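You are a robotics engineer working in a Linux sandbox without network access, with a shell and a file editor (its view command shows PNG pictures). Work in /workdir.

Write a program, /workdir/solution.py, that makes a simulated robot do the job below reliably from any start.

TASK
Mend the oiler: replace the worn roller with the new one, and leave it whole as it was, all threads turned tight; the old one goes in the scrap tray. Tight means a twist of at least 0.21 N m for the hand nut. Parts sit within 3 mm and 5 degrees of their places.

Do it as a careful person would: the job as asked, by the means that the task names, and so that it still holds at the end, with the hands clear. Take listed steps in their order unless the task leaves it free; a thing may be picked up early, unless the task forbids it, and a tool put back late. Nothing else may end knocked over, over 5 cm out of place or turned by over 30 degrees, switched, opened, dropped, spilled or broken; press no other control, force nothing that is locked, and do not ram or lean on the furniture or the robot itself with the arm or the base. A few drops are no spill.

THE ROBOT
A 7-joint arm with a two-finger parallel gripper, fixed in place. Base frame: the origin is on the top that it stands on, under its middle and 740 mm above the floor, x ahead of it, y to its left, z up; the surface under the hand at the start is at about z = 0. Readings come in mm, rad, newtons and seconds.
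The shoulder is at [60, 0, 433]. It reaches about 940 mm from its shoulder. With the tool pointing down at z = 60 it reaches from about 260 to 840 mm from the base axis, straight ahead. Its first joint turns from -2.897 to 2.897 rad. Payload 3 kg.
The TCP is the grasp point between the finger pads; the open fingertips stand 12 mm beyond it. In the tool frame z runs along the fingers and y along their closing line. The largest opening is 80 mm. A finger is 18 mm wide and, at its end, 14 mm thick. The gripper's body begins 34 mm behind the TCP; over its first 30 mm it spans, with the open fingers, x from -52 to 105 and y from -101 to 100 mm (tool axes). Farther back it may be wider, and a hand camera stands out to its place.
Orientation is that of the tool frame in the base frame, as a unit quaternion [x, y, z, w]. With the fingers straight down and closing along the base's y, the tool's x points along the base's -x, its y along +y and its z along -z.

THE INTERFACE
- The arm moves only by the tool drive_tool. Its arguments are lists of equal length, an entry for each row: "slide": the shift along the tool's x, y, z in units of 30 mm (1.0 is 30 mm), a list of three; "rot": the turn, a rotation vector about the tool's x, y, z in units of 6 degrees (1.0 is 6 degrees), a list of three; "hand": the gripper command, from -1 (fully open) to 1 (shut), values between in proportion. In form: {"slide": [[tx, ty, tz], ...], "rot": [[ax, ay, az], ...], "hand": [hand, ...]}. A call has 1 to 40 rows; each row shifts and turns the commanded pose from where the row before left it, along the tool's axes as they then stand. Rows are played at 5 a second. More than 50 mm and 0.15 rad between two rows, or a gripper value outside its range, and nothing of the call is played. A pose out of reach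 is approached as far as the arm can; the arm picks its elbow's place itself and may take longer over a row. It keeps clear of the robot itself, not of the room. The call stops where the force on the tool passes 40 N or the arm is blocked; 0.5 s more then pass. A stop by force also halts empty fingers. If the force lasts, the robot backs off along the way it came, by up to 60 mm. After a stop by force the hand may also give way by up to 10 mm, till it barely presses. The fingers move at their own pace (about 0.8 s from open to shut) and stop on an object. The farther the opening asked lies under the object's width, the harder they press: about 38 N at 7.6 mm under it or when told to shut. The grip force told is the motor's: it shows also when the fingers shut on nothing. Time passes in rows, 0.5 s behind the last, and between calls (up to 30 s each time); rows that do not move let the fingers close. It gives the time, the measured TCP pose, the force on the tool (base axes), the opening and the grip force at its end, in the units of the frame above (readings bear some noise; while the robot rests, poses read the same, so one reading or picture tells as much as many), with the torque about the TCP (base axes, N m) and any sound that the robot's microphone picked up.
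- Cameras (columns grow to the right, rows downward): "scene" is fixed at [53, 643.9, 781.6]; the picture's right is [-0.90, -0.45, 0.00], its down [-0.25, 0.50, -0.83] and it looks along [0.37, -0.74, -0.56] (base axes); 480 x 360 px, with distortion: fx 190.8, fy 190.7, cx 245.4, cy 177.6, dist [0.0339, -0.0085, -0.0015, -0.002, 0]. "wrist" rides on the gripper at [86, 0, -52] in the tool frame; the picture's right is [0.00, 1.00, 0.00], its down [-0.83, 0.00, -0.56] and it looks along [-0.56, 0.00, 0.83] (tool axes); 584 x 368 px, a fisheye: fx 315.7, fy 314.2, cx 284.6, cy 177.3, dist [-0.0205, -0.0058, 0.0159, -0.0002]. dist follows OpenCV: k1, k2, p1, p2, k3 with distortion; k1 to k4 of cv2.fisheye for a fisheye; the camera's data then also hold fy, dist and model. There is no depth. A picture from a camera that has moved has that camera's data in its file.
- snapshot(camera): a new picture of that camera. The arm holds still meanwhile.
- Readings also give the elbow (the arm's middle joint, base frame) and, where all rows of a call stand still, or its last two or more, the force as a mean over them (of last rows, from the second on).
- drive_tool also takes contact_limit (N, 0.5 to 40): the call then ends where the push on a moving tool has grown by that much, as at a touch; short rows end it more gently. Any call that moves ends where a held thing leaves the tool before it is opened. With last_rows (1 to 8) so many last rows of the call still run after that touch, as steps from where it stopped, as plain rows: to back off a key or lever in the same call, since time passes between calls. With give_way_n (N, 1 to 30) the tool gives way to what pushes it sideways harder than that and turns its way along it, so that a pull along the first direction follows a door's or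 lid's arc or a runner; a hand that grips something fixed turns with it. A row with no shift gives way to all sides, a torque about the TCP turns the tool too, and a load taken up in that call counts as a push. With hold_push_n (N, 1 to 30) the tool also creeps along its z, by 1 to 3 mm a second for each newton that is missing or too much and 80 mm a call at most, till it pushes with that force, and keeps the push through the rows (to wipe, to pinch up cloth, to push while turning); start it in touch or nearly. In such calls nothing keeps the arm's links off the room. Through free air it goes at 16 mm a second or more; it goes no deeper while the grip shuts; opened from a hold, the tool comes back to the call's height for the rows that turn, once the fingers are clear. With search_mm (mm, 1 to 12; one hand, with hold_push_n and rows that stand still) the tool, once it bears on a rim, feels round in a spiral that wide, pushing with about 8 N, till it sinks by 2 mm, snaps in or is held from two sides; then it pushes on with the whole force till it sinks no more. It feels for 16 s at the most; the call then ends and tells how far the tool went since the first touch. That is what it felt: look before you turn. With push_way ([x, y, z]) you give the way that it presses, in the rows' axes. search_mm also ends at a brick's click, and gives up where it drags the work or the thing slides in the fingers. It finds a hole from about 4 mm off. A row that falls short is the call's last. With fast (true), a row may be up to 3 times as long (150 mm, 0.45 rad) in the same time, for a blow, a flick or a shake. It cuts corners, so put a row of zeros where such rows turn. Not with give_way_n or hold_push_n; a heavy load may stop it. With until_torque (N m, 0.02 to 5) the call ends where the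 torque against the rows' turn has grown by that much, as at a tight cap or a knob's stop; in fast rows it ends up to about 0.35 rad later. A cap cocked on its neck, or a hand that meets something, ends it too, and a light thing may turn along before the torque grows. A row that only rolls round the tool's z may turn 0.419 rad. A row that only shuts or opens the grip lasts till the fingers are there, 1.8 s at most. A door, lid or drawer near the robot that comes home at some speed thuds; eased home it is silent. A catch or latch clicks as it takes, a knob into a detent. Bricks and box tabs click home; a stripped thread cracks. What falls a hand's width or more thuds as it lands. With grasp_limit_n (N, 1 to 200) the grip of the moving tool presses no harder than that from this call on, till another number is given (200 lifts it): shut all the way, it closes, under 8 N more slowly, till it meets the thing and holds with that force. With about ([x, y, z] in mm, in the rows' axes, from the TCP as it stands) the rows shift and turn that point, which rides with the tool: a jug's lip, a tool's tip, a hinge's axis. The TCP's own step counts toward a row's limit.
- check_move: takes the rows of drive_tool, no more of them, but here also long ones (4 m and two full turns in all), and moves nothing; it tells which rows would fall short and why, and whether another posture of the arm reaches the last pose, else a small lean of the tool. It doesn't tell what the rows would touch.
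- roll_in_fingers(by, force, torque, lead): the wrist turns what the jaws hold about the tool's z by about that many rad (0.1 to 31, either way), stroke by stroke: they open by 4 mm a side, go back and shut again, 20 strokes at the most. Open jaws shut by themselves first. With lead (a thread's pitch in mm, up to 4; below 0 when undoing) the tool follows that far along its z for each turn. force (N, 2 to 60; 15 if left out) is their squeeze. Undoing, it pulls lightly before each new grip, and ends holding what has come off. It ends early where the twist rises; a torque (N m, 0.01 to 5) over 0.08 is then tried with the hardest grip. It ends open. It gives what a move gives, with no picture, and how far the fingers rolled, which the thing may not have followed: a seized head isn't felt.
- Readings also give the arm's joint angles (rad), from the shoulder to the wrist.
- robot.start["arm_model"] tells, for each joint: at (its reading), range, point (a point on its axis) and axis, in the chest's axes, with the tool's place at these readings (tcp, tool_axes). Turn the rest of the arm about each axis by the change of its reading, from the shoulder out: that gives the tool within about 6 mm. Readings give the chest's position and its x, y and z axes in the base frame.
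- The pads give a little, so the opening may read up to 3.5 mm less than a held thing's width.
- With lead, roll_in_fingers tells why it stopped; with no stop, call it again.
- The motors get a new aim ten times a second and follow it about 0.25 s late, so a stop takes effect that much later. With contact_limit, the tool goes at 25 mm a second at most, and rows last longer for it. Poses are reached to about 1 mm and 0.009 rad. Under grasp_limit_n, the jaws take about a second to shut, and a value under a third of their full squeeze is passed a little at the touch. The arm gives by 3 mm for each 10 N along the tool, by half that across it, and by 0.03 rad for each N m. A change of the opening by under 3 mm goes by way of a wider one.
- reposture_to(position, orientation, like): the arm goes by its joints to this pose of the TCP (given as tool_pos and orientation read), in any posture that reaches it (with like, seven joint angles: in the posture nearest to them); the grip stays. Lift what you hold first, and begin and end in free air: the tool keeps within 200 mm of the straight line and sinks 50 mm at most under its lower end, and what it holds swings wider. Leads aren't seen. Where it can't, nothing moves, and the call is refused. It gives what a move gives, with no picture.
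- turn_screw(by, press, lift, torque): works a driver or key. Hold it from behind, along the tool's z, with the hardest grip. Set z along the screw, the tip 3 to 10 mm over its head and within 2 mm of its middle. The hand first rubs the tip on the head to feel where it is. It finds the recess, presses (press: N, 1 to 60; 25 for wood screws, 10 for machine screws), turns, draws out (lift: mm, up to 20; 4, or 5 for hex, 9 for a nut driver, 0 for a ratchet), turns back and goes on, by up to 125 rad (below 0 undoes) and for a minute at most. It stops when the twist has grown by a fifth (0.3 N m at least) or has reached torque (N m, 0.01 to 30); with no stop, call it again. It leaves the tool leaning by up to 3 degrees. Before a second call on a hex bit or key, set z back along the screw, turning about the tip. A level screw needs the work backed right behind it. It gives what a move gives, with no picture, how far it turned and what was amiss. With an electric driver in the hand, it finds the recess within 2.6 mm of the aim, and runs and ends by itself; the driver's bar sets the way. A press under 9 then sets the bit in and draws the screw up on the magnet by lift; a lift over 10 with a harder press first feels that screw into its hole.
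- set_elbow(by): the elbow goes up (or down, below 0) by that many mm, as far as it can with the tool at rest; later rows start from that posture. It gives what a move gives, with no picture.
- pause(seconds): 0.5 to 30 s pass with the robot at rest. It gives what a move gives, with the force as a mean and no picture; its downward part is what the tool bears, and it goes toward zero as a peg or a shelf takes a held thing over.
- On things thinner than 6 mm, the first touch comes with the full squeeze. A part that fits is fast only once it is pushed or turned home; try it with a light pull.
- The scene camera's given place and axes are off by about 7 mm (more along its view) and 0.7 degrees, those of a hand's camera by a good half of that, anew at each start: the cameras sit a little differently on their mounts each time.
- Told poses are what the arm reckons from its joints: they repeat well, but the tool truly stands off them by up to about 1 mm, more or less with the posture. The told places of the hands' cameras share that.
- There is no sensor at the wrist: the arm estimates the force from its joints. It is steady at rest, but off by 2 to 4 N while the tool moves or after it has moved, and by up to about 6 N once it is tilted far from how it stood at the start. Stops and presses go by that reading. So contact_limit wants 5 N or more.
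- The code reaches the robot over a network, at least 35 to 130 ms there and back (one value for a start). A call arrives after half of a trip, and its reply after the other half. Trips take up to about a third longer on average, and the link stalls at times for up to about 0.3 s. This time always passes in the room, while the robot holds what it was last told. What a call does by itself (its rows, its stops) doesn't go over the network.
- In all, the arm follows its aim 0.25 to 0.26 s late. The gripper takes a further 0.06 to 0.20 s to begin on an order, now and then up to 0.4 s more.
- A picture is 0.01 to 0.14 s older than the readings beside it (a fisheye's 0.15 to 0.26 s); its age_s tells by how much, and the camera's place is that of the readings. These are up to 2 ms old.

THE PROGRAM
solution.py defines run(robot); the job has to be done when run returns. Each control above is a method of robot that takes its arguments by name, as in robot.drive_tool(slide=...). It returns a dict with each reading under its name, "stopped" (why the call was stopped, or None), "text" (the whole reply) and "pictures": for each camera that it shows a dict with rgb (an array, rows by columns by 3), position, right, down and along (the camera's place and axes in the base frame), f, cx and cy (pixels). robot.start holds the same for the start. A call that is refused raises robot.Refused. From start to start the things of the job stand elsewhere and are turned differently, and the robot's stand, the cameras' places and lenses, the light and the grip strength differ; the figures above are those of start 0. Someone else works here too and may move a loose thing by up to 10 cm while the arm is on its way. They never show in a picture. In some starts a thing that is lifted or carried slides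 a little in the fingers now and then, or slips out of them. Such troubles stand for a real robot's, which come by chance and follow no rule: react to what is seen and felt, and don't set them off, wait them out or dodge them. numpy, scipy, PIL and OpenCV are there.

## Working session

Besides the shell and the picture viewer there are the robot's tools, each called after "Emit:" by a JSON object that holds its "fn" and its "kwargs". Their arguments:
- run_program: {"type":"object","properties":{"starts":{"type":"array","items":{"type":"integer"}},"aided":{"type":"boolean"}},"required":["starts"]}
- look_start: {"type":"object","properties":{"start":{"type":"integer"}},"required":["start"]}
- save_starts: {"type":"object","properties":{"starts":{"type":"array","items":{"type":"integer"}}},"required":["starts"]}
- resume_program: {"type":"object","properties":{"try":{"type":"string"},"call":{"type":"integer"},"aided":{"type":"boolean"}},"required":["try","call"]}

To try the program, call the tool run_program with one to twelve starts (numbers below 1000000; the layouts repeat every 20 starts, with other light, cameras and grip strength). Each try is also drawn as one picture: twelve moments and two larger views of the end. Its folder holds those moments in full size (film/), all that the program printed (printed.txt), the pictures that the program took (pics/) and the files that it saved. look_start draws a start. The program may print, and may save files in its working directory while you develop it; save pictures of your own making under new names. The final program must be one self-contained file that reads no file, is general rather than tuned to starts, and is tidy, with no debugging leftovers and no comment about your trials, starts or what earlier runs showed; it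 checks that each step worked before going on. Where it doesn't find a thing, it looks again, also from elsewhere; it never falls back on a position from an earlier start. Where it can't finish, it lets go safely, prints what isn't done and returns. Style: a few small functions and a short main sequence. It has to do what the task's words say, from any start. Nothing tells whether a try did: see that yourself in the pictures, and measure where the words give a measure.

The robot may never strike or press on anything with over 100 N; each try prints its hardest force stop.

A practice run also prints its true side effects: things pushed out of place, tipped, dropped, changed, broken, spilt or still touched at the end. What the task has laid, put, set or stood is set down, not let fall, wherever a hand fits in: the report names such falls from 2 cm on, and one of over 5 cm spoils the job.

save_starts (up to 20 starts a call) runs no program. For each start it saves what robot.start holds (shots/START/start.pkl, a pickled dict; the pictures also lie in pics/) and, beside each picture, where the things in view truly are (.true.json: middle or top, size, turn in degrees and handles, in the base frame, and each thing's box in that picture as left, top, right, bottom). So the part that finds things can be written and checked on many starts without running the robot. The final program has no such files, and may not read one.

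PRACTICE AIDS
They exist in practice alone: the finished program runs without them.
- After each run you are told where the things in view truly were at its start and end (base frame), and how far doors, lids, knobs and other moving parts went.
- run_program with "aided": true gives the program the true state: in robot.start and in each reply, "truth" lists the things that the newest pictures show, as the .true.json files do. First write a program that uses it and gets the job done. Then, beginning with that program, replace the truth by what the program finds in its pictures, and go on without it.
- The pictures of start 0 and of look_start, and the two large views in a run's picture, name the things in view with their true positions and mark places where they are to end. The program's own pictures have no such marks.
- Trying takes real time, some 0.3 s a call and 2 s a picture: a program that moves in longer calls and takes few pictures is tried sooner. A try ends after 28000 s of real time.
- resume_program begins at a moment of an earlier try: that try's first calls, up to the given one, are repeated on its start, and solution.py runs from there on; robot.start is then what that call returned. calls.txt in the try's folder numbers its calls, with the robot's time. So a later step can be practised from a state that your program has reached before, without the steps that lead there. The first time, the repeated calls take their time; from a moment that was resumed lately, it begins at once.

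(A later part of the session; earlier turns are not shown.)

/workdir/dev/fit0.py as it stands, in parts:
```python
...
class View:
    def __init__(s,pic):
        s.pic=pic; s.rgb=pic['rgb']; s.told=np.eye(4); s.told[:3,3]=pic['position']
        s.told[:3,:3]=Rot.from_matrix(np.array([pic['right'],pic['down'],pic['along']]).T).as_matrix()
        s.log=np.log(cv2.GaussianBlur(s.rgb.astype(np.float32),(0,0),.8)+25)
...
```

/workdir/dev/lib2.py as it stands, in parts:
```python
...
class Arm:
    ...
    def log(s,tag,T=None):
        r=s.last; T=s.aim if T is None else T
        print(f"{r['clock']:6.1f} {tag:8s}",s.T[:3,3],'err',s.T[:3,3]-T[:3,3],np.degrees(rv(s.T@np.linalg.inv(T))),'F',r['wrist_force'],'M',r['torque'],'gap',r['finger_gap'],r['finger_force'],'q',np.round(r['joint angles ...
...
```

View /workdir/pics/a.png

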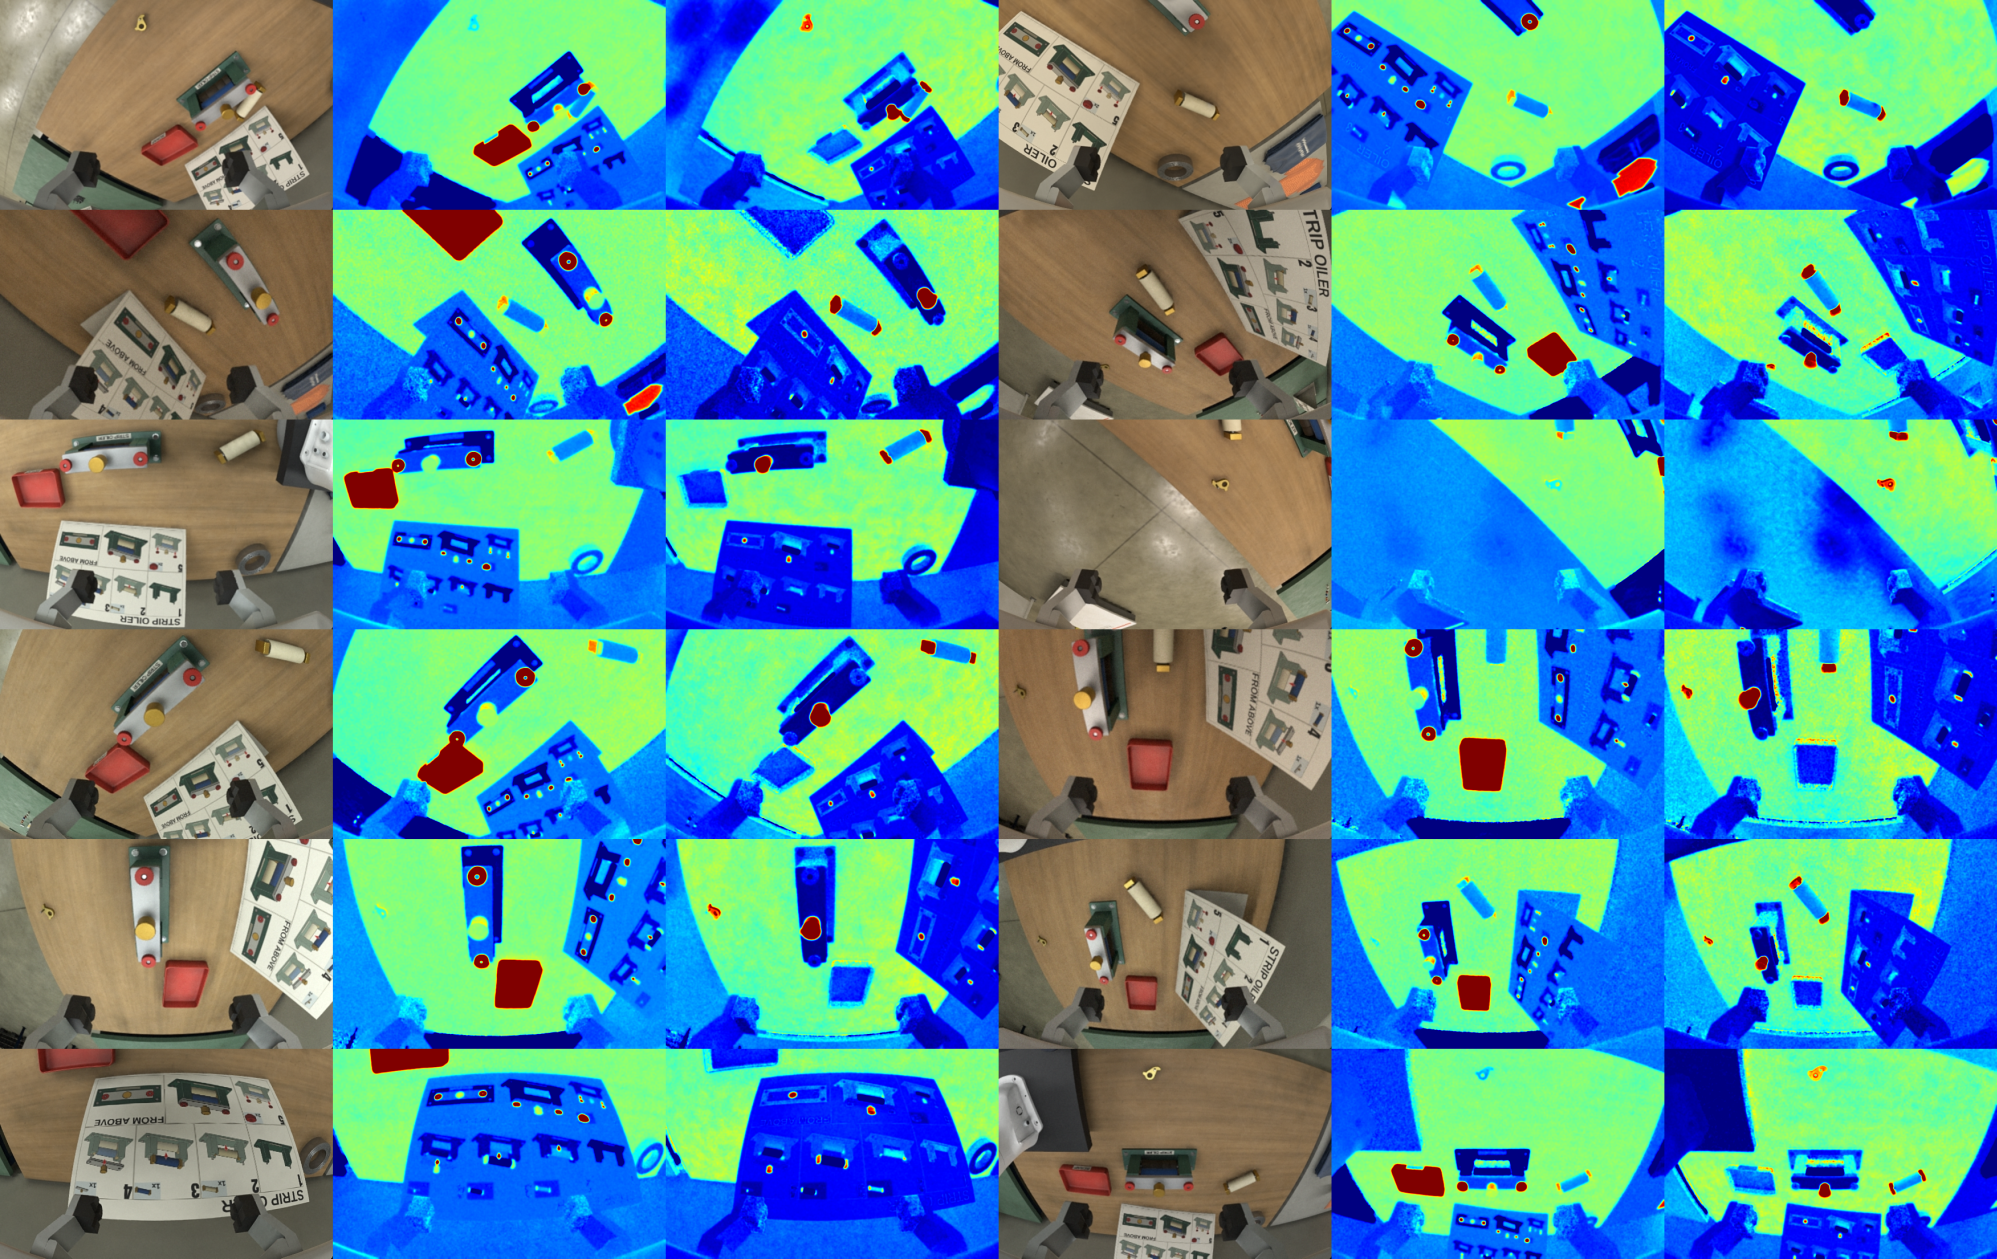

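```bash
mkdir -p /workdir/src && cd /workdir/src && python3 -c "
import pickle
print(pickle.load(open('../shots/0/start.pkl','rb'))['arm_model'])" && cat > a_base.py <<'EOF'
"""Mend the strip oiler: swap its worn roller for the new one and build it up again.

Lengths are in mm and angles in degrees, unless a name says otherwise. A pose is a 4 x 4 matrix.
"""
from collections import namedtuple
from functools import cached_property
from itertools import combinations, product

import cv2
import numpy as np
from numpy.linalg import inv, norm
from scipy.optimize import least_squares
from scipy.spatial.transform import Rotation


class Mishap(Exception):
    """A step did not work."""


# ---------------------------------------------------------------- geometry

def pose(x=0, y=0, z=0, yaw=0, pitch=0, roll=0):
    T = np.eye(4)
    T[:3, :3] = Rotation.from_euler("ZYX", [yaw, pitch, roll], degrees=True).as_matrix()
    T[:3, 3] = x, y, z
    return T


def nudge(step):
    """The pose (or poses) for a shift and a rotation vector, six numbers in all."""
    T = np.tile(np.eye(4), step.shape[:-1] + (1, 1))
    T[..., :3, :3] = Rotation.from_rotvec(np.radians(step[..., 3:])).as_matrix()
    T[..., :3, 3] = step[..., :3]
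    return T


def step_between(A, B):
    """The shift and rotation vector that lead from pose A to pose B, in the axes of A."""
    D = inv(A) @ B
    return np.r_[D[:3, 3], np.degrees(Rotation.from_matrix(D[:3, :3]).as_rotvec())]


def raised(T, height):
    return pose(z=height) @ T


def apply(T, points):
    return points @ T[..., :3, :3].swapaxes(-1, -2) + T[..., None, :3, 3]


def bearing(vector):
    return np.degrees(np.arctan2(vector[1], vector[0]))


def hand_pose(x=0, y=0, z=0, heading=0, lean=0, roll=0):
    """Fingers down, the camera behind them as seen along the heading; a lean lifts the camera."""
    return pose(x, y, z, heading) @ pose(roll=roll) @ pose(pitch=180 + lean)


# ---------------------------------------------------------------- shapes

AXES = np.eye(3)
Solid = namedtuple("Solid", "centre half axis")


def box(xs, ys, zs, axis=None):
    """A box; with an axis, the cylinder that fills it. One number stands for a centred width."""
    spans = np.array([(-s / 2, s / 2) if np.isscalar(s) else sorted(s) for s in (xs, ys, zs)])
    return Solid(spans.mean(1), np.diff(spans)[:, 0] / 2, axis)


def shifted(shape, by):
    return [solid._replace(centre=solid.centre + by) for solid in shape]


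def cloud(shape, spacing):
    """Points that fill a shape."""
    points = []
    for centre, half, axis in shape:
        ticks = [np.linspace(-1, 1, int(np.ceil(2 * h / spacing)) + 1) for h in half]
        unit = np.stack(np.meshgrid(*ticks), -1).reshape(-1, 3)
        if axis is not None:
            across = np.arange(3) != axis
            unit[:, across] /= np.maximum(1, norm(unit[:, across], axis=1, keepdims=True))
        points.append(centre + unit * half)
    return np.vstack(points)


def contour(solid, eye, spacing):
    """Points on a solid's edges and on its outline as seen from the eye, with their tangents."""
    centre, half, k = solid

    def line(middle, k):
        ticks = np.linspace(-1, 1, max(3, int(2 * half[k] / spacing)) + 2)[1:-1, None]
        return np.c_[middle + ticks * half[k] * AXES[k], np.tile(AXES[k], (len(ticks), 1))]

    def spoke(angle):
        return np.outer(np.cos(angle), AXES[k - 2]) + np.outer(np.sin(angle), AXES[k - 1])

    if k is None:
        return np.vstack([line(centre + half * (a * AXES[k - 1] + b * AXES[k - 2]), k)
                          for k, a, b in product(range(3), (-1, 1), (-1, 1))])
    radius, to_eye = half[k - 1], (eye - centre)[[k - 2, k - 1]]
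    angles = np.linspace(0, 2 * np.pi, max(16, int(7 * radius / spacing)), endpoint=False)
    pieces = [np.c_[centre + end * half * AXES[k] + radius * spoke(angles), spoke(angles + np.pi / 2)]
              for end in (-1, 1)]
    if norm(to_eye) > radius:
        sides = np.radians(bearing(to_eye)) + np.arccos(radius / norm(to_eye)) * np.array([-1, 1])
        pieces += [line(middle, k) for middle in centre + radius * spoke(sides)]
    return np.vstack(pieces)


def hidden(points, eye, solid):
    """Which points the solid hides from the eye."""
    centre, half, k = solid
    normals, depths = np.vstack([AXES, -AXES]), np.r_[half, half]
    if k is not None:
        angles = np.arange(32) * np.pi / 16
        facets = np.outer(np.cos(angles), AXES[k - 2]) + np.outer(np.sin(angles), AXES[k - 1])
        normals, depths = np.vstack([normals, facets]), np.r_[depths, np.full(32, half[k - 1])]
    rate = (eye - points) @ normals.T
    crossing = (depths - 0.25 - (points - centre) @ normals.T) / np.where(rate == 0, 1e-9, rate)
    return np.where(rate < 0, crossing, 0).max(1) < np.where(rate >= 0, crossing, 1).min(1)


def outline(shape, in_camera):
    """The edge points of a shape that the camera sees, and their tangents."""
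    eye = inv(in_camera)[:3, 3]
    edges = np.vstack([contour(solid, eye, max(1, norm(eye - solid.centre) / 70)) for solid in shape])
    for solid in shape:
        edges = edges[~hidden(edges[:, :3], eye, solid)]
    return edges[:, :3], edges[:, 3:]


SIDES = (-1, 1)
FRAME = ([box(236, 84, (0, 9.5))]
         + [box((70.5 * s, 90 * s), 51.2, (9.5, 102)) for s in SIDES]
         + [box((56 * s, 70.5 * s), (15 * t, 25.6 * t), (9.5, 102)) for s in SIDES for t in SIDES]
         + [box((76.6 * s, 83.4 * s), 6.8, (102, 126), 2) for s in SIDES])
ROLLER = [box(103.5, 39.8, 39.8, 0)] + [box((56.9 * s, 69.7 * s), 25.8, 42) for s in SIDES]
BAR = ([box(184, 44, (-35, -23)), box(29.5, 29.5, (-12, 11), 2), box(31.7, 31.7, (11, 13), 2)]
       + [box((76 * s, 84 * s), 8, (-23.02, -23), 2) for s in SIDES])
NUT = [box(27, 27, 9, 2), box(16, 16, (-10.5, -4.5), 2), box(8.4, 8.4, (4.48, 4.5), 2)]
TRAY = ([box(190, 120, (0, 4))] + [box(190, (57 * s, 60 * s), (4, 35)) for s in SIDES]
        + [box((92 * s, 95 * s), 120, (4, 35)) for s in SIDES])
PALM = [box(44, 202, (-34, -50)), box(64, 206, (-50, -105)), box((-53, 0), 44, (-43, -80)),
        box((74, 110), 38, (-45, -80)), box((25, 90), 30, (-65, -95))]
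WRIST = [box(130, 130, (-105, -330), 2)]


def fingers(gap):
    return [box(width, (s * (gap / 2 + inner), s * (gap / 2 + outer)), span) for s in SIDES
            for width, inner, outer, span in ((21, -1, 16, (-10, 13)), (24, 4, 29, (-45, -8)))]
EOF
cat > b_view.py <<'EOF'


# ---------------------------------------------------------------- seeing

class View:
    """One picture of the hand camera. Colours are judged against that of the bench."""

    def __init__(self, picture, gap, tool):
        self.lens, self.gap, self.tool = picture, gap, tool
        self.told = pose(*picture["position"])
        axes = np.array([picture[name] for name in ("right", "down", "along")]).T
        self.told[:3, :3] = Rotation.from_matrix(axes).as_matrix()
        self.smooth = cv2.GaussianBlur(picture["rgb"].astype(np.float32), (0, 0), 0.8)
        self.tone = np.log(self.smooth + 25)
        self.mount(np.eye(4))

    def mount(self, correction):
        """Take the camera to sit off its told place by this much."""
        self.camera = self.told @ correction
        self.blind = self.silhouette(fingers(self.gap), self.tool, 3)

    def pixels(self, points):
        """Where points, given in the camera's axes, lie in the picture."""
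        lens = self.lens
        off_axis = np.hypot(points[..., 0], points[..., 1]) + 1e-9
        angle = np.minimum(np.arctan2(off_axis, points[..., 2]), 1.4)
        scale = angle * np.polyval([*lens["dist"][::-1], 1], angle ** 2) / off_axis
        return points[..., :2] * scale[..., None] * [lens["f"], lens["fy"]] + [lens["cx"], lens["cy"]]

    def on_level(self, pixels, height):
        """Where the rays through these pixels meet a level plane."""
        lens = self.lens
        matrix = np.array([[lens["f"], 0, lens["cx"]], [0, lens["fy"], lens["cy"]], [0, 0, 1]])
        flat = cv2.fisheye.undistortPoints(pixels.reshape(-1, 1, 2).astype(float), matrix, np.array(lens["dist"]))
        rays = np.c_[flat[:, 0], np.ones(len(flat))] @ self.camera[:3, :3].T
        drop = (height - self.camera[2, 3]) / np.minimum(rays[:, 2:], -1e-3)
        return self.camera[:2, 3] + rays[:, :2] * drop

    def lookup(self, image, pixels, *layer):
        """The image's values at these pixels, and which of the pixels are in plain sight."""
        exact = np.rint(pixels).astype(int)
        inside = np.clip(exact, 2, np.array(image.shape[1::-1]) - 3)
        index = inside[..., 1], inside[..., 0]
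        return image[index + layer], (exact == inside).all(-1) & ~self.blind[index]

    def silhouette(self, shape, place, margin):
        mask = np.zeros(self.tone.shape[:2], np.uint8)
        for solid in shape:
            pixels = self.pixels(apply(inv(self.camera) @ place, cloud([solid], solid.half.max() / 2)))
            cv2.fillConvexPoly(mask, cv2.convexHull(np.rint(pixels).astype(np.int32)), 1)
        return cv2.dilate(mask, np.ones((2 * margin + 1,) * 2, np.uint8)) > 0

    def project_edges(self, in_camera, points, tangents):
        pixels = self.pixels(apply(in_camera, points))
        normals = (self.pixels(apply(in_camera, points + 0.1 * tangents)) - pixels)[..., ::-1] * [1, -1]
        return pixels, normals / (norm(normals, axis=-1, keepdims=True) + 1e-9)

    @cached_property
    def edge_distance(self):
        """For each pixel and each of eight directions, how far off the nearest such edge is."""
        tone = self.tone - 0.6 * self.tone.mean(2, keepdims=True)
        dx, dy = (cv2.Sobel(tone, cv2.CV_32F, *order) / 8 for order in ((1, 0), (0, 1)))
        angle = np.arctan2(2 * (dx * dy).sum(2), (dx * dx - dy * dy).sum(2)) / 2
        strength = 1e4 * np.sqrt((dx * dx + dy * dy).sum(2))
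        edges = cv2.Canny(*((strength * f(angle)).astype(np.int16) for f in (np.cos, np.sin)),
                          110, 220, L2gradient=True) > 0
        return np.dstack([cv2.distanceTransform(
            np.uint8(~(edges & (np.cos(2 * (angle - k * np.pi / 8)) > 0.75))), cv2.DIST_L2, 3) for k in range(8)])

    def support(self, in_camera, points, tangents, tolerance):
        """The share of an outline that lies on edges of the picture, for one pose or many."""
        pixels, normals = self.project_edges(in_camera, points, tangents)
        direction = np.rint(np.arctan2(normals[..., 1], normals[..., 0]) * 8 / np.pi).astype(int) % 8
        distance, seen = self.lookup(self.edge_distance, pixels, direction)
        hits = np.exp(-0.5 * (distance / tolerance) ** 2) * seen
        return hits.sum(-1) / (seen.sum(-1) + 0.1 * (~seen).sum(-1))

    def match_edges(self, in_camera, shape, reach):
        """For the shape's edge points: the picture's nearest edge, its normal, and a weight."""
        points, tangents = outline(shape, in_camera)
        pixels, normals = self.project_edges(in_camera, points, tangents)
        seen = self.lookup(self.blind, pixels)[1]
        points, pixels, normals = points[seen], pixels[seen], normals[seen]
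        if not seen.any():
            return points, pixels, normals, np.zeros(0)
        offsets = np.arange(-reach - 1.5, reach + 1.6, 0.5)
        scan = pixels[:, None] + offsets[:, None] * normals[:, None]
        beside = normals[:, None, ::-1] * [1, -1]
        tone = sum(cv2.remap(self.tone, np.float32(scan + k * beside), None, cv2.INTER_LINEAR,
                             borderMode=cv2.BORDER_REPLICATE) for k in (-1.5, 0, 1.5)) / 3
        change = tone[:, 2:] - tone[:, :-2]
        change = norm(change - 0.6 * change.mean(2, keepdims=True), axis=2)
        before, here, after, offsets = change[:, :-2], change[:, 1:-1], change[:, 2:], offsets[2:-2]
        peaks = here * (here >= before) * (here >= after)
        best = (np.minimum(peaks, 0.15) * np.exp(-(offsets / reach) ** 2)).argmax(1)
        index = np.arange(len(points)), best
        finer = (before - after)[index] / np.minimum((before - 2 * here + after)[index], -1e-9)
        found = pixels + (offsets[best] + 0.25 * np.clip(finer, -1, 1))[:, None] * normals
        return points, found, normals, np.clip((peaks[index] - 0.015) / 0.05, 0, 1)


def align(views, shape, in_camera, spread, reaches):
    """The numbers, each likely within its spread, for which in_camera(view, numbers) fits the edges."""
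    numbers = np.zeros(len(spread))
    for reach in reaches:
        matches = [view.match_edges(in_camera(view, numbers * spread), shape, reach) for view in views]

        def misfit(numbers):
            gaps = np.concatenate([
                weights * ((view.pixels(apply(in_camera(view, numbers * spread), points)) - found) * normals).sum(1)
                for view, (points, found, normals, weights) in zip(views, matches)])
            return np.r_[np.sign(gaps) * np.sqrt(np.log1p((4 * gaps / reach) ** 2)) * reach / 6, numbers]

        numbers = least_squares(misfit, numbers, max_nfev=12).x
    return numbers * spread


def locate(view, shape, guess, spread):
    """The pose near the guess that best fits the picture, and the share of its outline that is found."""
    spread, random = np.array(spread, float), np.random.default_rng(0)
    start = inv(view.camera) @ guess
    points, tangents = outline(shape, start)
    sparse = slice(None, None, len(points) // 250 + 1)
    blur = 150 * spread[:3].max() / norm(start[:3, 3])
    best = np.zeros((1, 6))
    for scale in (1, 0.5, 0.25, 0.12, 0.06):
        trials = np.r_[best, random.choice(best, 900) + scale * random.normal(size=(900, 6))]
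        scores = view.support(start @ nudge(trials * spread), points[sparse], tangents[sparse], max(1.5, blur * scale))
        best = trials[np.argsort(0.004 * (trials ** 2).sum(1) - scores)[:25]]
    start = start @ nudge(best[0] * spread)
    found = start @ nudge(align([view], shape, lambda _, step: start @ nudge(step), spread, (5, 3, 2, 2)))
    return view.camera @ found, view.support(found, *outline(shape, found), 2)
EOF
cat > ../dev/v.py <<'EOF'
import sys,pickle,glob,time
for f in('a_base','b_view'): exec(open(f'/workdir/src/{f}.py').read())
np.set_printoptions(suppress=True,precision=2,linewidth=200)
def L(f): return pickle.load(open(f,'rb'))
def stack(ims,cols):
    H=max(i.shape[0] for i in ims);W=max(i.shape[1] for i in ims)
    ims=[np.pad(i,((0,H-i.shape[0]),(0,W-i.shape[1]),(0,0))) for i in ims]
    while len(ims)%cols: ims.append(np.zeros_like(ims[0]))
    return np.vstack([np.hstack(ims[i:i+cols]) for i in range(0,len(ims),cols)])
def draw(v,items,sc=2,text='',edges=False):
    im=(255*(v.lens['rgb'][...,::-1]/255.)**.75).astype(np.uint8)
    if edges: im[v.edge_distance.min(2)==0]=(0,255,0)
    im[v.blind&(np.indices(v.blind.shape).sum(0)%6==0)]=(255,255,0)
    im=cv2.resize(im,None,fx=sc,fy=sc,interpolation=cv2.INTER_CUBIC)
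    for shape,T in items:
        C=inv(v.camera)@T; P,_=outline(shape,C)
        for x,y in (v.pixels(apply(C,P))+.5)*sc-.5:
            if abs(x)+abs(y)<1e4: cv2.circle(im,(int(round(x)),int(round(y))),1,(255,0,255),-1)
    cv2.putText(im,text,(5,20),0,.6,(0,255,255),2)
    return im
EOF
cat > ../dev/t5.py <<'EOF'
from v import *
fix,O=L('fix7.pkl')
def V(f):
    p=L(f); v=View(p,p['gap'],p['T']); v.mount(fix); return v
ims=[]; rng=np.random.default_rng(1)
cases=[('008_start7/01pr',ROLLER,hand_pose(-20.5,0,5,0,20),[5,.5,3,3,5,.5]),('008_start7/02pr',ROLLER,hand_pose(-20.5,0,5,0,20),[5,.5,3,3,5,.5]),('008_start7/03pr',ROLLER,hand_pose(-20.5,0,5,0,20),[5,.5,3,3,5,.5]),
('007_start7/17w',ROLLER,hand_pose(-35,0,7,0,30),[5,.5,3,3,5,.5]),('007_start7/19w',ROLLER,hand_pose(-35,0,7,0,30),[5,.5,3,3,5,.5]),
('006_start7/04bar',BAR,hand_pose(0,0,2),[3,.5,3,.5,5,3]),('005_start7/08held',NUT,hand_pose(0,0,3.5),[3,.5,3,.5,5,.01]),('008_start7/10nut',NUT,hand_pose(0,0,3.5),[3,.5,3,.5,5,.01]),('006_start7/11pr',ROLLER,hand_pose(0,0,4,0,0),[5,.5,3,3,5,.5])]
for f,shape,G,sp in cases:
    v=V(f'../runs/{f}.pkl'); T0=v.tool@inv(G); print(f)
    for k in range(6):
        d=rng.normal(size=6)*sp*(k>0)*1.2; t=time.time()
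        T,q=locate(v,shape,T0@nudge(d),sp); print('  ',d,step_between(T0,T),round(q,2),round(time.time()-t,2))
        if k==0: ims.append(draw(v,[(shape,T)],1.15,f,True))
cv2.imwrite('../pics/a.png',stack(ims,3))
EOF
cd ../dev && python3 t5.py
```

```text
{'at': [-0.96569, -0.39968, -0.00873, 2.53963, -0.00367, 1.00147, -0.9697], 'range': [[-2.86234, 2.86234], [-1.72788, 1.72788], [-2.86234, 2.86234], [0.10472, 3.03687], [-2.86234, 2.86234], [-0.57596, 3.12414], [-3.64774, 2.07694]], 'point': [[60.0, 0.0, 0.0], [60.0, 0.0, 0.0], [-9.9, 101.1, 291.1], [32.7, 38.2, 323.2], [239.9, -265.8, 185.7], [239.9, -265.8, 185.7], [289.6, -338.5, 78.7]], 'axis': [[0.0, 0.0, 1.0], [0.8225, 0.5688, 0.0], [-0.2213, 0.32, 0.9212], [0.827, 0.5622, 0.0034], [0.475, -0.6956, -0.539], [0.8259, 0.5638, 0.0003], [0.0003, 0.0001, -1.0]], 'slides': [False, False, False, False, False, False, False], 'tcp': [289.6, -338.4, -21.3], 'tool_axes': [[-1.0, 0.002, -0.0003], [0.002, 1.0, 0.0001], [0.0003, 0.0001, -1.0]]}
008_start7/01pr
   [ 0.  0.  0. -0.  0.  0.] [ 1.07  0.36 -2.2  -0.13  0.23 -0.08] 0.8 0.57
   [-3.22  0.35  1.31  1.06  0.17  0.33] [ 1.07  0.55 -2.08 -0.1   0.17  0.1 ] 0.81 0.43
   [-4.42 -0.1  -1.74  2.16  0.24 -0.18] [ 1.08  0.17 -2.29 -0.13  0.26 -0.27] 0.81 0.41
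   [-4.69 -0.15  0.03 -0.99  7.76  0.6 ] [ 1.07  0.59 -2.07 -0.11  0.17  0.15] 0.81 0.45
   [-16.27  -1.13  -0.63  -1.52   1.28   0.13] [ 1.08  0.07 -2.36 -0.28  0.29 -0.34] 0.81 0.36
   [12.71 -0.67 -1.36  7.35  3.88  0.4 ] [11.08 -0.67 -1.04  4.74 -7.78 -0.12] 0.5 0.36
008_start7/02pr
   [-0. -0.  0.  0. -0. -0.] [ 1.18  0.27 -2.8   0.26  0.1  -0.02] 0.8 0.4
   [-0.43 -0.57 -0.35  0.34  0.21 -0.3 ] [ 1.17 -0.36 -2.78  0.22  0.03 -0.63] 0.79 0.35
   [ 3.56  0.53  1.16 -2.95  4.39 -0.3 ] [ 1.18  0.18 -2.76  0.26  0.08 -0.11] 0.79 0.47
   [ 5.27 -0.64  3.29 -0.07 -7.49 -0.19] [ 1.17 -0.76 -2.64  0.22 -0.07 -1.01] 0.78 0.39
   [ 0.32  0.16 -3.54 -3.99  1.2  -0.28] [ 1.18 -0.13 -2.79  0.22  0.06 -0.4 ] 0.79 0.41
   [ 1.41  0.46 -5.94  0.92  7.35 -0.18] [ 1.18  0.4  -2.77  0.25  0.1   0.1 ] 0.8 0.38
008_start7/03pr
   [-0.  0.  0.  0. -0. -0.] [ 0.51  0.59  4.22 -0.8  -9.36 -0.15] 0.76 0.45
   [-0.66 -0.27  2.79  0.7  -9.79 -0.72] [ 0.79 -0.13  2.65  0.16 -9.29 -0.39] 0.75 0.38
   [ 5.3   0.41 -2.3  -0.    2.67  0.28] [ 0.51  0.51  4.21 -0.66 -9.37 -0.25] 0.78 0.4
   [ 5.26  0.15 -0.34 -0.93  6.33 -1.35] [ 0.53  0.23  4.02 -0.84 -9.44 -0.55] 0.77 0.43
   [-0.83  0.02 -5.13  1.2  -3.91  0.52] [  4.61   0.28  -2.84  -0.95 -11.27  -0.27] 0.74 0.39
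   [-0.75  0.4   4.39  1.38 -5.25 -0.91] [ 0.5   0.41  4.24 -0.56 -9.38 -0.36] 0.78 0.39
007_start7/17w
   [ 0. -0. -0.  0. -0.  0.] [ 1.23  0.42 -4.11 -0.23  1.12 -0.19] 0.8 0.38
   [ 0.2   0.01 -2.57  1.69 -6.2   0.4 ] [ 1.23  0.54 -4.16 -0.23  1.14 -0.08] 0.8 0.32
   [ 9.14 -0.91 -8.88  2.22 15.29 -0.6 ] [ 1.22 -0.55 -4.2  -0.21  1.15 -1.1 ] 0.79 0.31
   [-7.5   0.35 -3.03 -1.82 -2.09  0.32] [ 1.23  0.39 -4.11 -0.23  1.11 -0.21] 0.81 0.32
   [-2.43  0.17 -0.64 -3.04 -1.92 -0.57] [ 1.23  0.19 -4.05 -0.23  1.09 -0.4 ] 0.8 0.29
   [ 0.04 -0.67 -3.93  5.25 -0.32 -0.03] [ 1.22 -0.05 -3.99 -0.22  1.07 -0.63] 0.79 0.29
007_start7/19w
   [ 0. -0. -0.  0.  0. -0.] [  9.78   0.75  -1.89   4.39 -13.51   0.15] 0.74 0.67
   [ 5.   -0.35 -3.8  -3.24 -2.34  0.98] [ 10.26  -0.57  -2.64   2.19 -13.52   1.59] 0.68 0.29
   [-7.05  0.1  -7.7  -0.01  5.4  -0.14] [ 0.42  0.4  -3.99  0.32  1.78 -0.12] 0.63 0.29
   [-3.78  0.14  2.52  2.39 11.83  0.13] [ 0.7   0.35  1.28 -0.55 -1.3  -0.13] 0.67 0.31
   [-3.55 -0.08 -0.26  0.39 -0.18  0.1 ] [ 0.7   0.62  1.43 -0.42 -1.37  0.08] 0.67 0.3
   [-10.03   0.5   -2.07  -4.22   3.83   0.79] [ 0.69  0.35  1.27 -0.59 -1.29 -0.14] 0.67 0.31
006_start7/04bar
   [ 0.  0. -0.  0.  0. -0.] [ 2.49  0.32 -0.65  0.02  0.25 -0.24] 0.78 0.61
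   [-2.81  0.05 -5.6   0.1  -2.75  4.41] [ 1.23 -0.15 -0.15  0.86 -0.31 -0.29] 0.78 0.37
   [ 3.46 -1.63  0.15 -0.97  6.66  0.61] [ 2.47  0.37 -0.61 -0.17  0.19 -0.29] 0.78 0.33
   [ 1.97 -0.64  6.58  1.21 -6.39  1.34] [ 2.42 -0.55 -0.65  1.67  0.24 -0.26] 0.77 0.36
   [-2.42 -0.01 -4.56  1.12 -5.82 -1.07] [ 2.4  -0.29 -0.32  1.16 -0.05 -0.27] 0.77 0.37
   [ 1.81 -0.39 -0.86 -0.34 -0.8  -4.21] [ 1.18  0.24 -0.37  0.05 -0.14 -0.32] 0.78 0.45
005_start7/08held
   [-0. -0. -0.  0. -0.  0.] [-2.1   0.72  0.91 -0.25  1.79 -0.01] 0.83 0.46
   [-1.16 -0.08 -2.39 -0.32 -7.59  0.01] [-3.11  0.74  1.46 -0.03  2.25 -0.01] 0.82 0.32
   [-4.11 -0.45  1.29  0.24 -2.4  -0.02] [-2.63  0.73  1.2   0.01  2.   -0.03] 0.83 0.33
   [ 1.51  0.16 -5.08  0.46 -4.21 -0.01] [-2.63  0.78  1.22  0.49  1.99  0.01] 0.82 0.31
   [ 0.34 -0.11  0.73 -0.96 10.87 -0.01] [-1.79  0.62  0.73 -1.24  1.52  0.1 ] 0.83 0.35
   [-5.54  0.37 -1.28  0.19 -2.04 -0.  ] [-2.84  0.76  1.32  0.14  2.11 -0.  ] 0.82 0.33
008_start7/10nut
   [ 0. -0.  0. -0. -0.  0.] [ 1.07  0.6  -0.08 -0.48  0.75  0.  ] 0.84 0.41
   [  1.6   -0.14  -3.11   0.37 -10.56  -0.01] [ 0.54  0.65  0.19 -0.08  0.98 -0.01] 0.84 0.31
   [ 0.14 -0.82  0.1  -0.03  5.39 -0.01] [ 0.91  0.64 -0.   -0.02  0.78 -0.01] 0.84 0.33
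   [-2.25  0.2  -8.85  1.86 -4.19 -0.01] [ 1.55  0.72 -0.3   1.14  0.36  0.04] 0.85 0.28
   [ 3.1  -0.02 -6.41  0.38  5.13 -0.01] [ 0.86  0.65  0.03 -0.    0.8  -0.01] 0.84 0.3
   [-1.01  0.29 -3.27  0.26  1.2  -0.01] [ 2.38  0.63 -0.75 -0.02  0.15 -0.01] 0.86 0.28
006_start7/11pr
   [-0. -0. -0.  0.  0.  0.] [ 0.16  0.44 -0.72 -0.49  0.17 -0.02] 0.78 0.36
   [ 0.81  0.16 -2.82  2.4  10.71 -0.19] [ 0.15  0.38 -0.76 -0.48  0.18 -0.07] 0.78 0.35
   [-3.56 -0.09 -1.73 -2.53  0.83 -0.17] [ 0.15  0.32 -0.82 -0.48  0.22 -0.13] 0.78 0.39
   [ 8.63  0.    1.17  3.43 -1.8   0.86] [ 0.15  1.07 -0.96 -0.51  0.29  0.6 ] 0.77 0.37
   [-3.8  -0.48 -1.32 -0.41 -8.41 -0.02] [ 0.15  0.35 -0.79 -0.48  0.2  -0.1 ] 0.78 0.39
   [-10.     0.84  -0.29  -2.31  -5.45  -0.23] [ 0.18  0.47 -0.36 -0.75  0.88 -0.03] 0.75 0.35
```

View /workdir/pics/a.png

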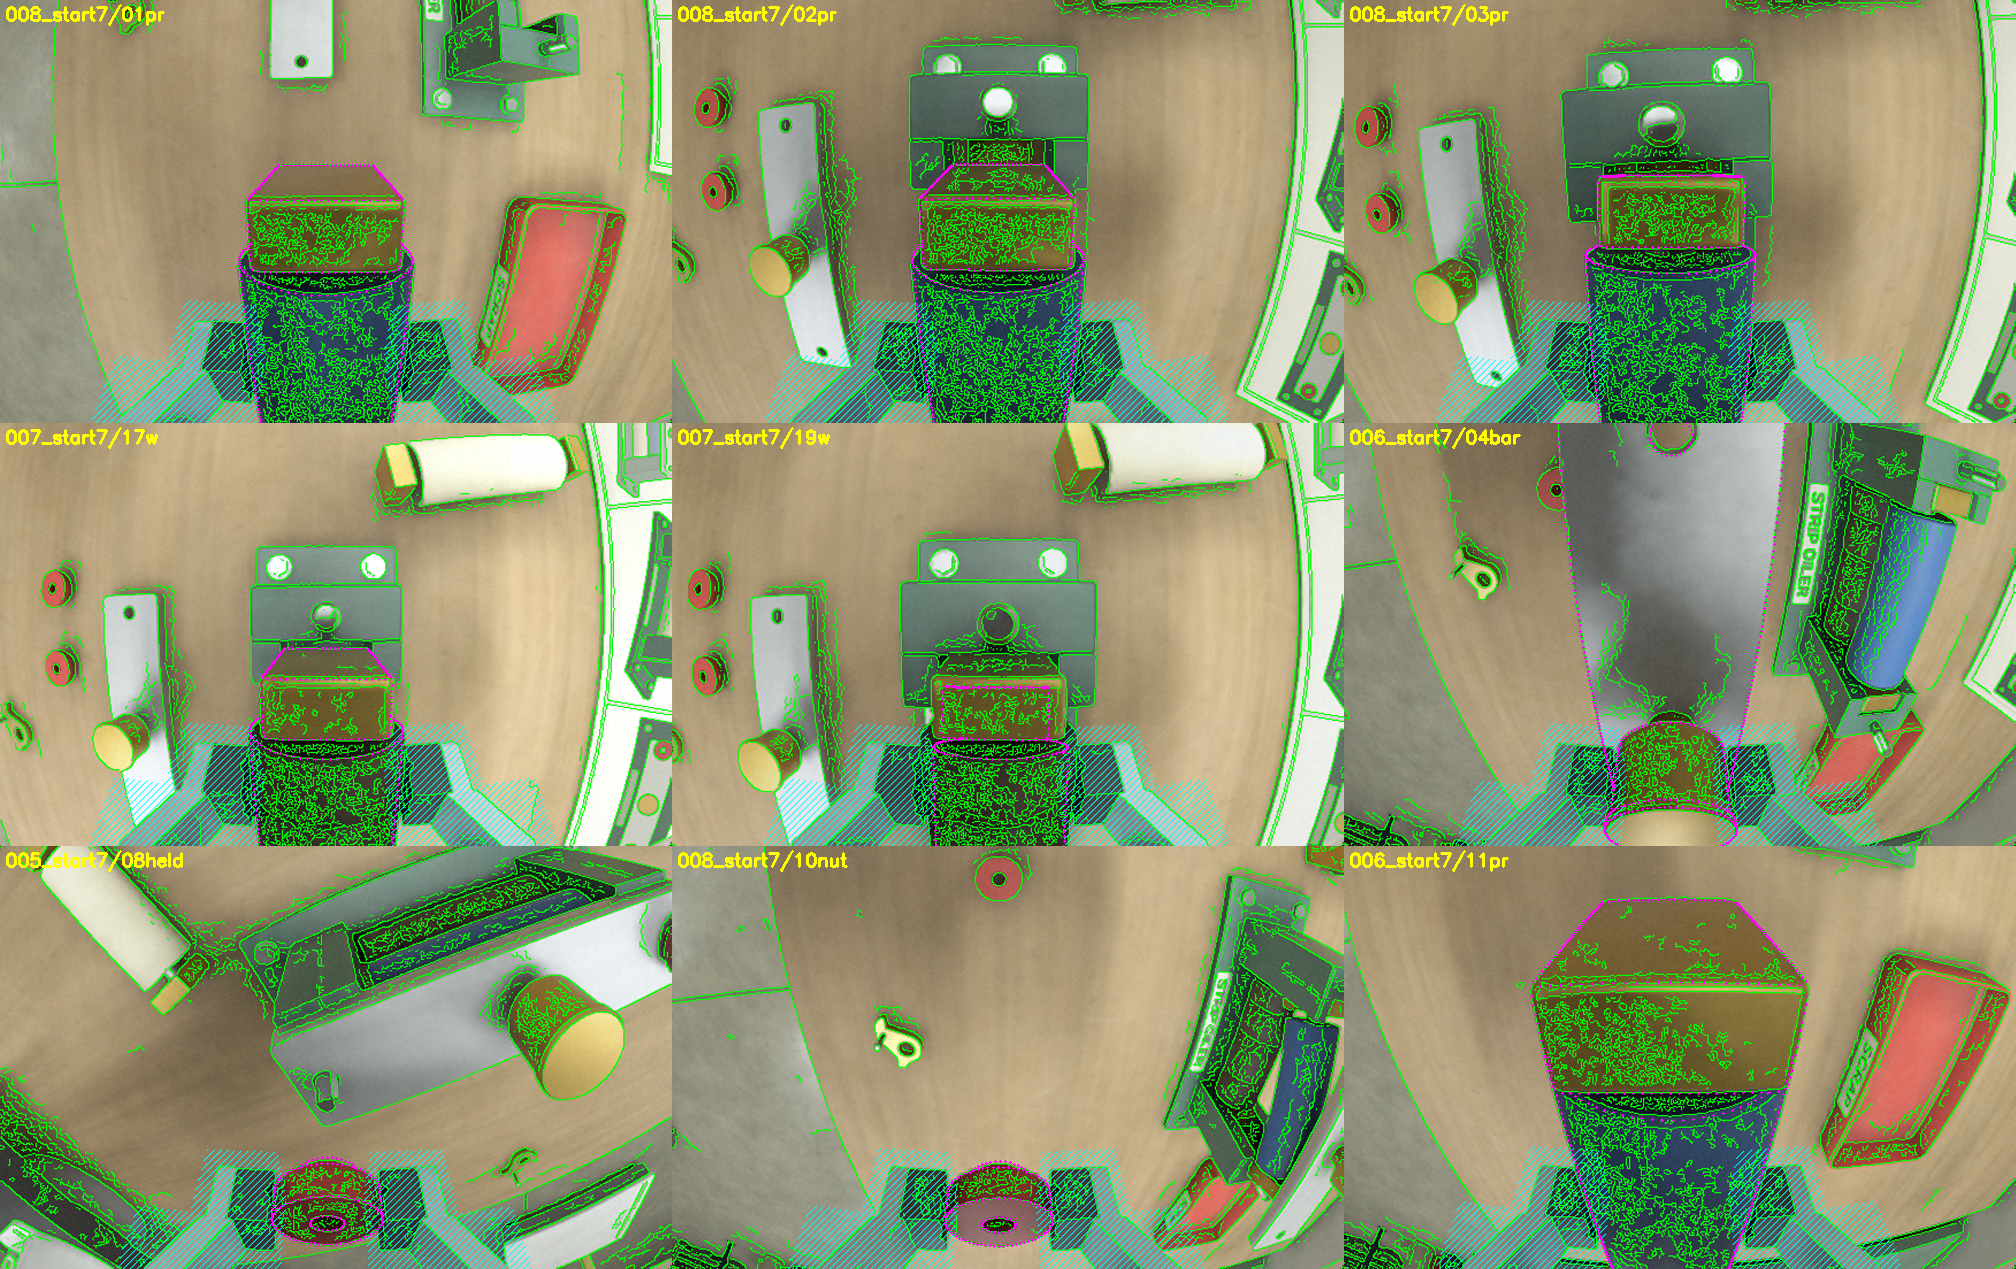

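```bash
cd /workdir/dev && cat > t6.py <<'EOF'
from v import *
fix,O=L('fix7.pkl'); print(step_between(np.eye(4),fix))
def V(f):
    p=L(f); v=View(p,p['gap'],p['T']); v.mount(fix); return v
ims=[]
for f,G in(('008_start7/01pr',hand_pose(-21,0,5,0,20)),('007_start7/17w',hand_pose(-35,0,7,0,30))):
    v=V(f'../runs/{f}.pkl'); v.blind[:]=0
    im=draw(v,[(ROLLER,v.tool@inv(G))],5); ims.append(im[130*5:,190*5:380*5])
cv2.imwrite('../pics/a.png',stack(ims,2))
EOF
python3 t6.py
```

```text
[ 0.61  0.24  7.49  0.29 -0.    0.06]
```

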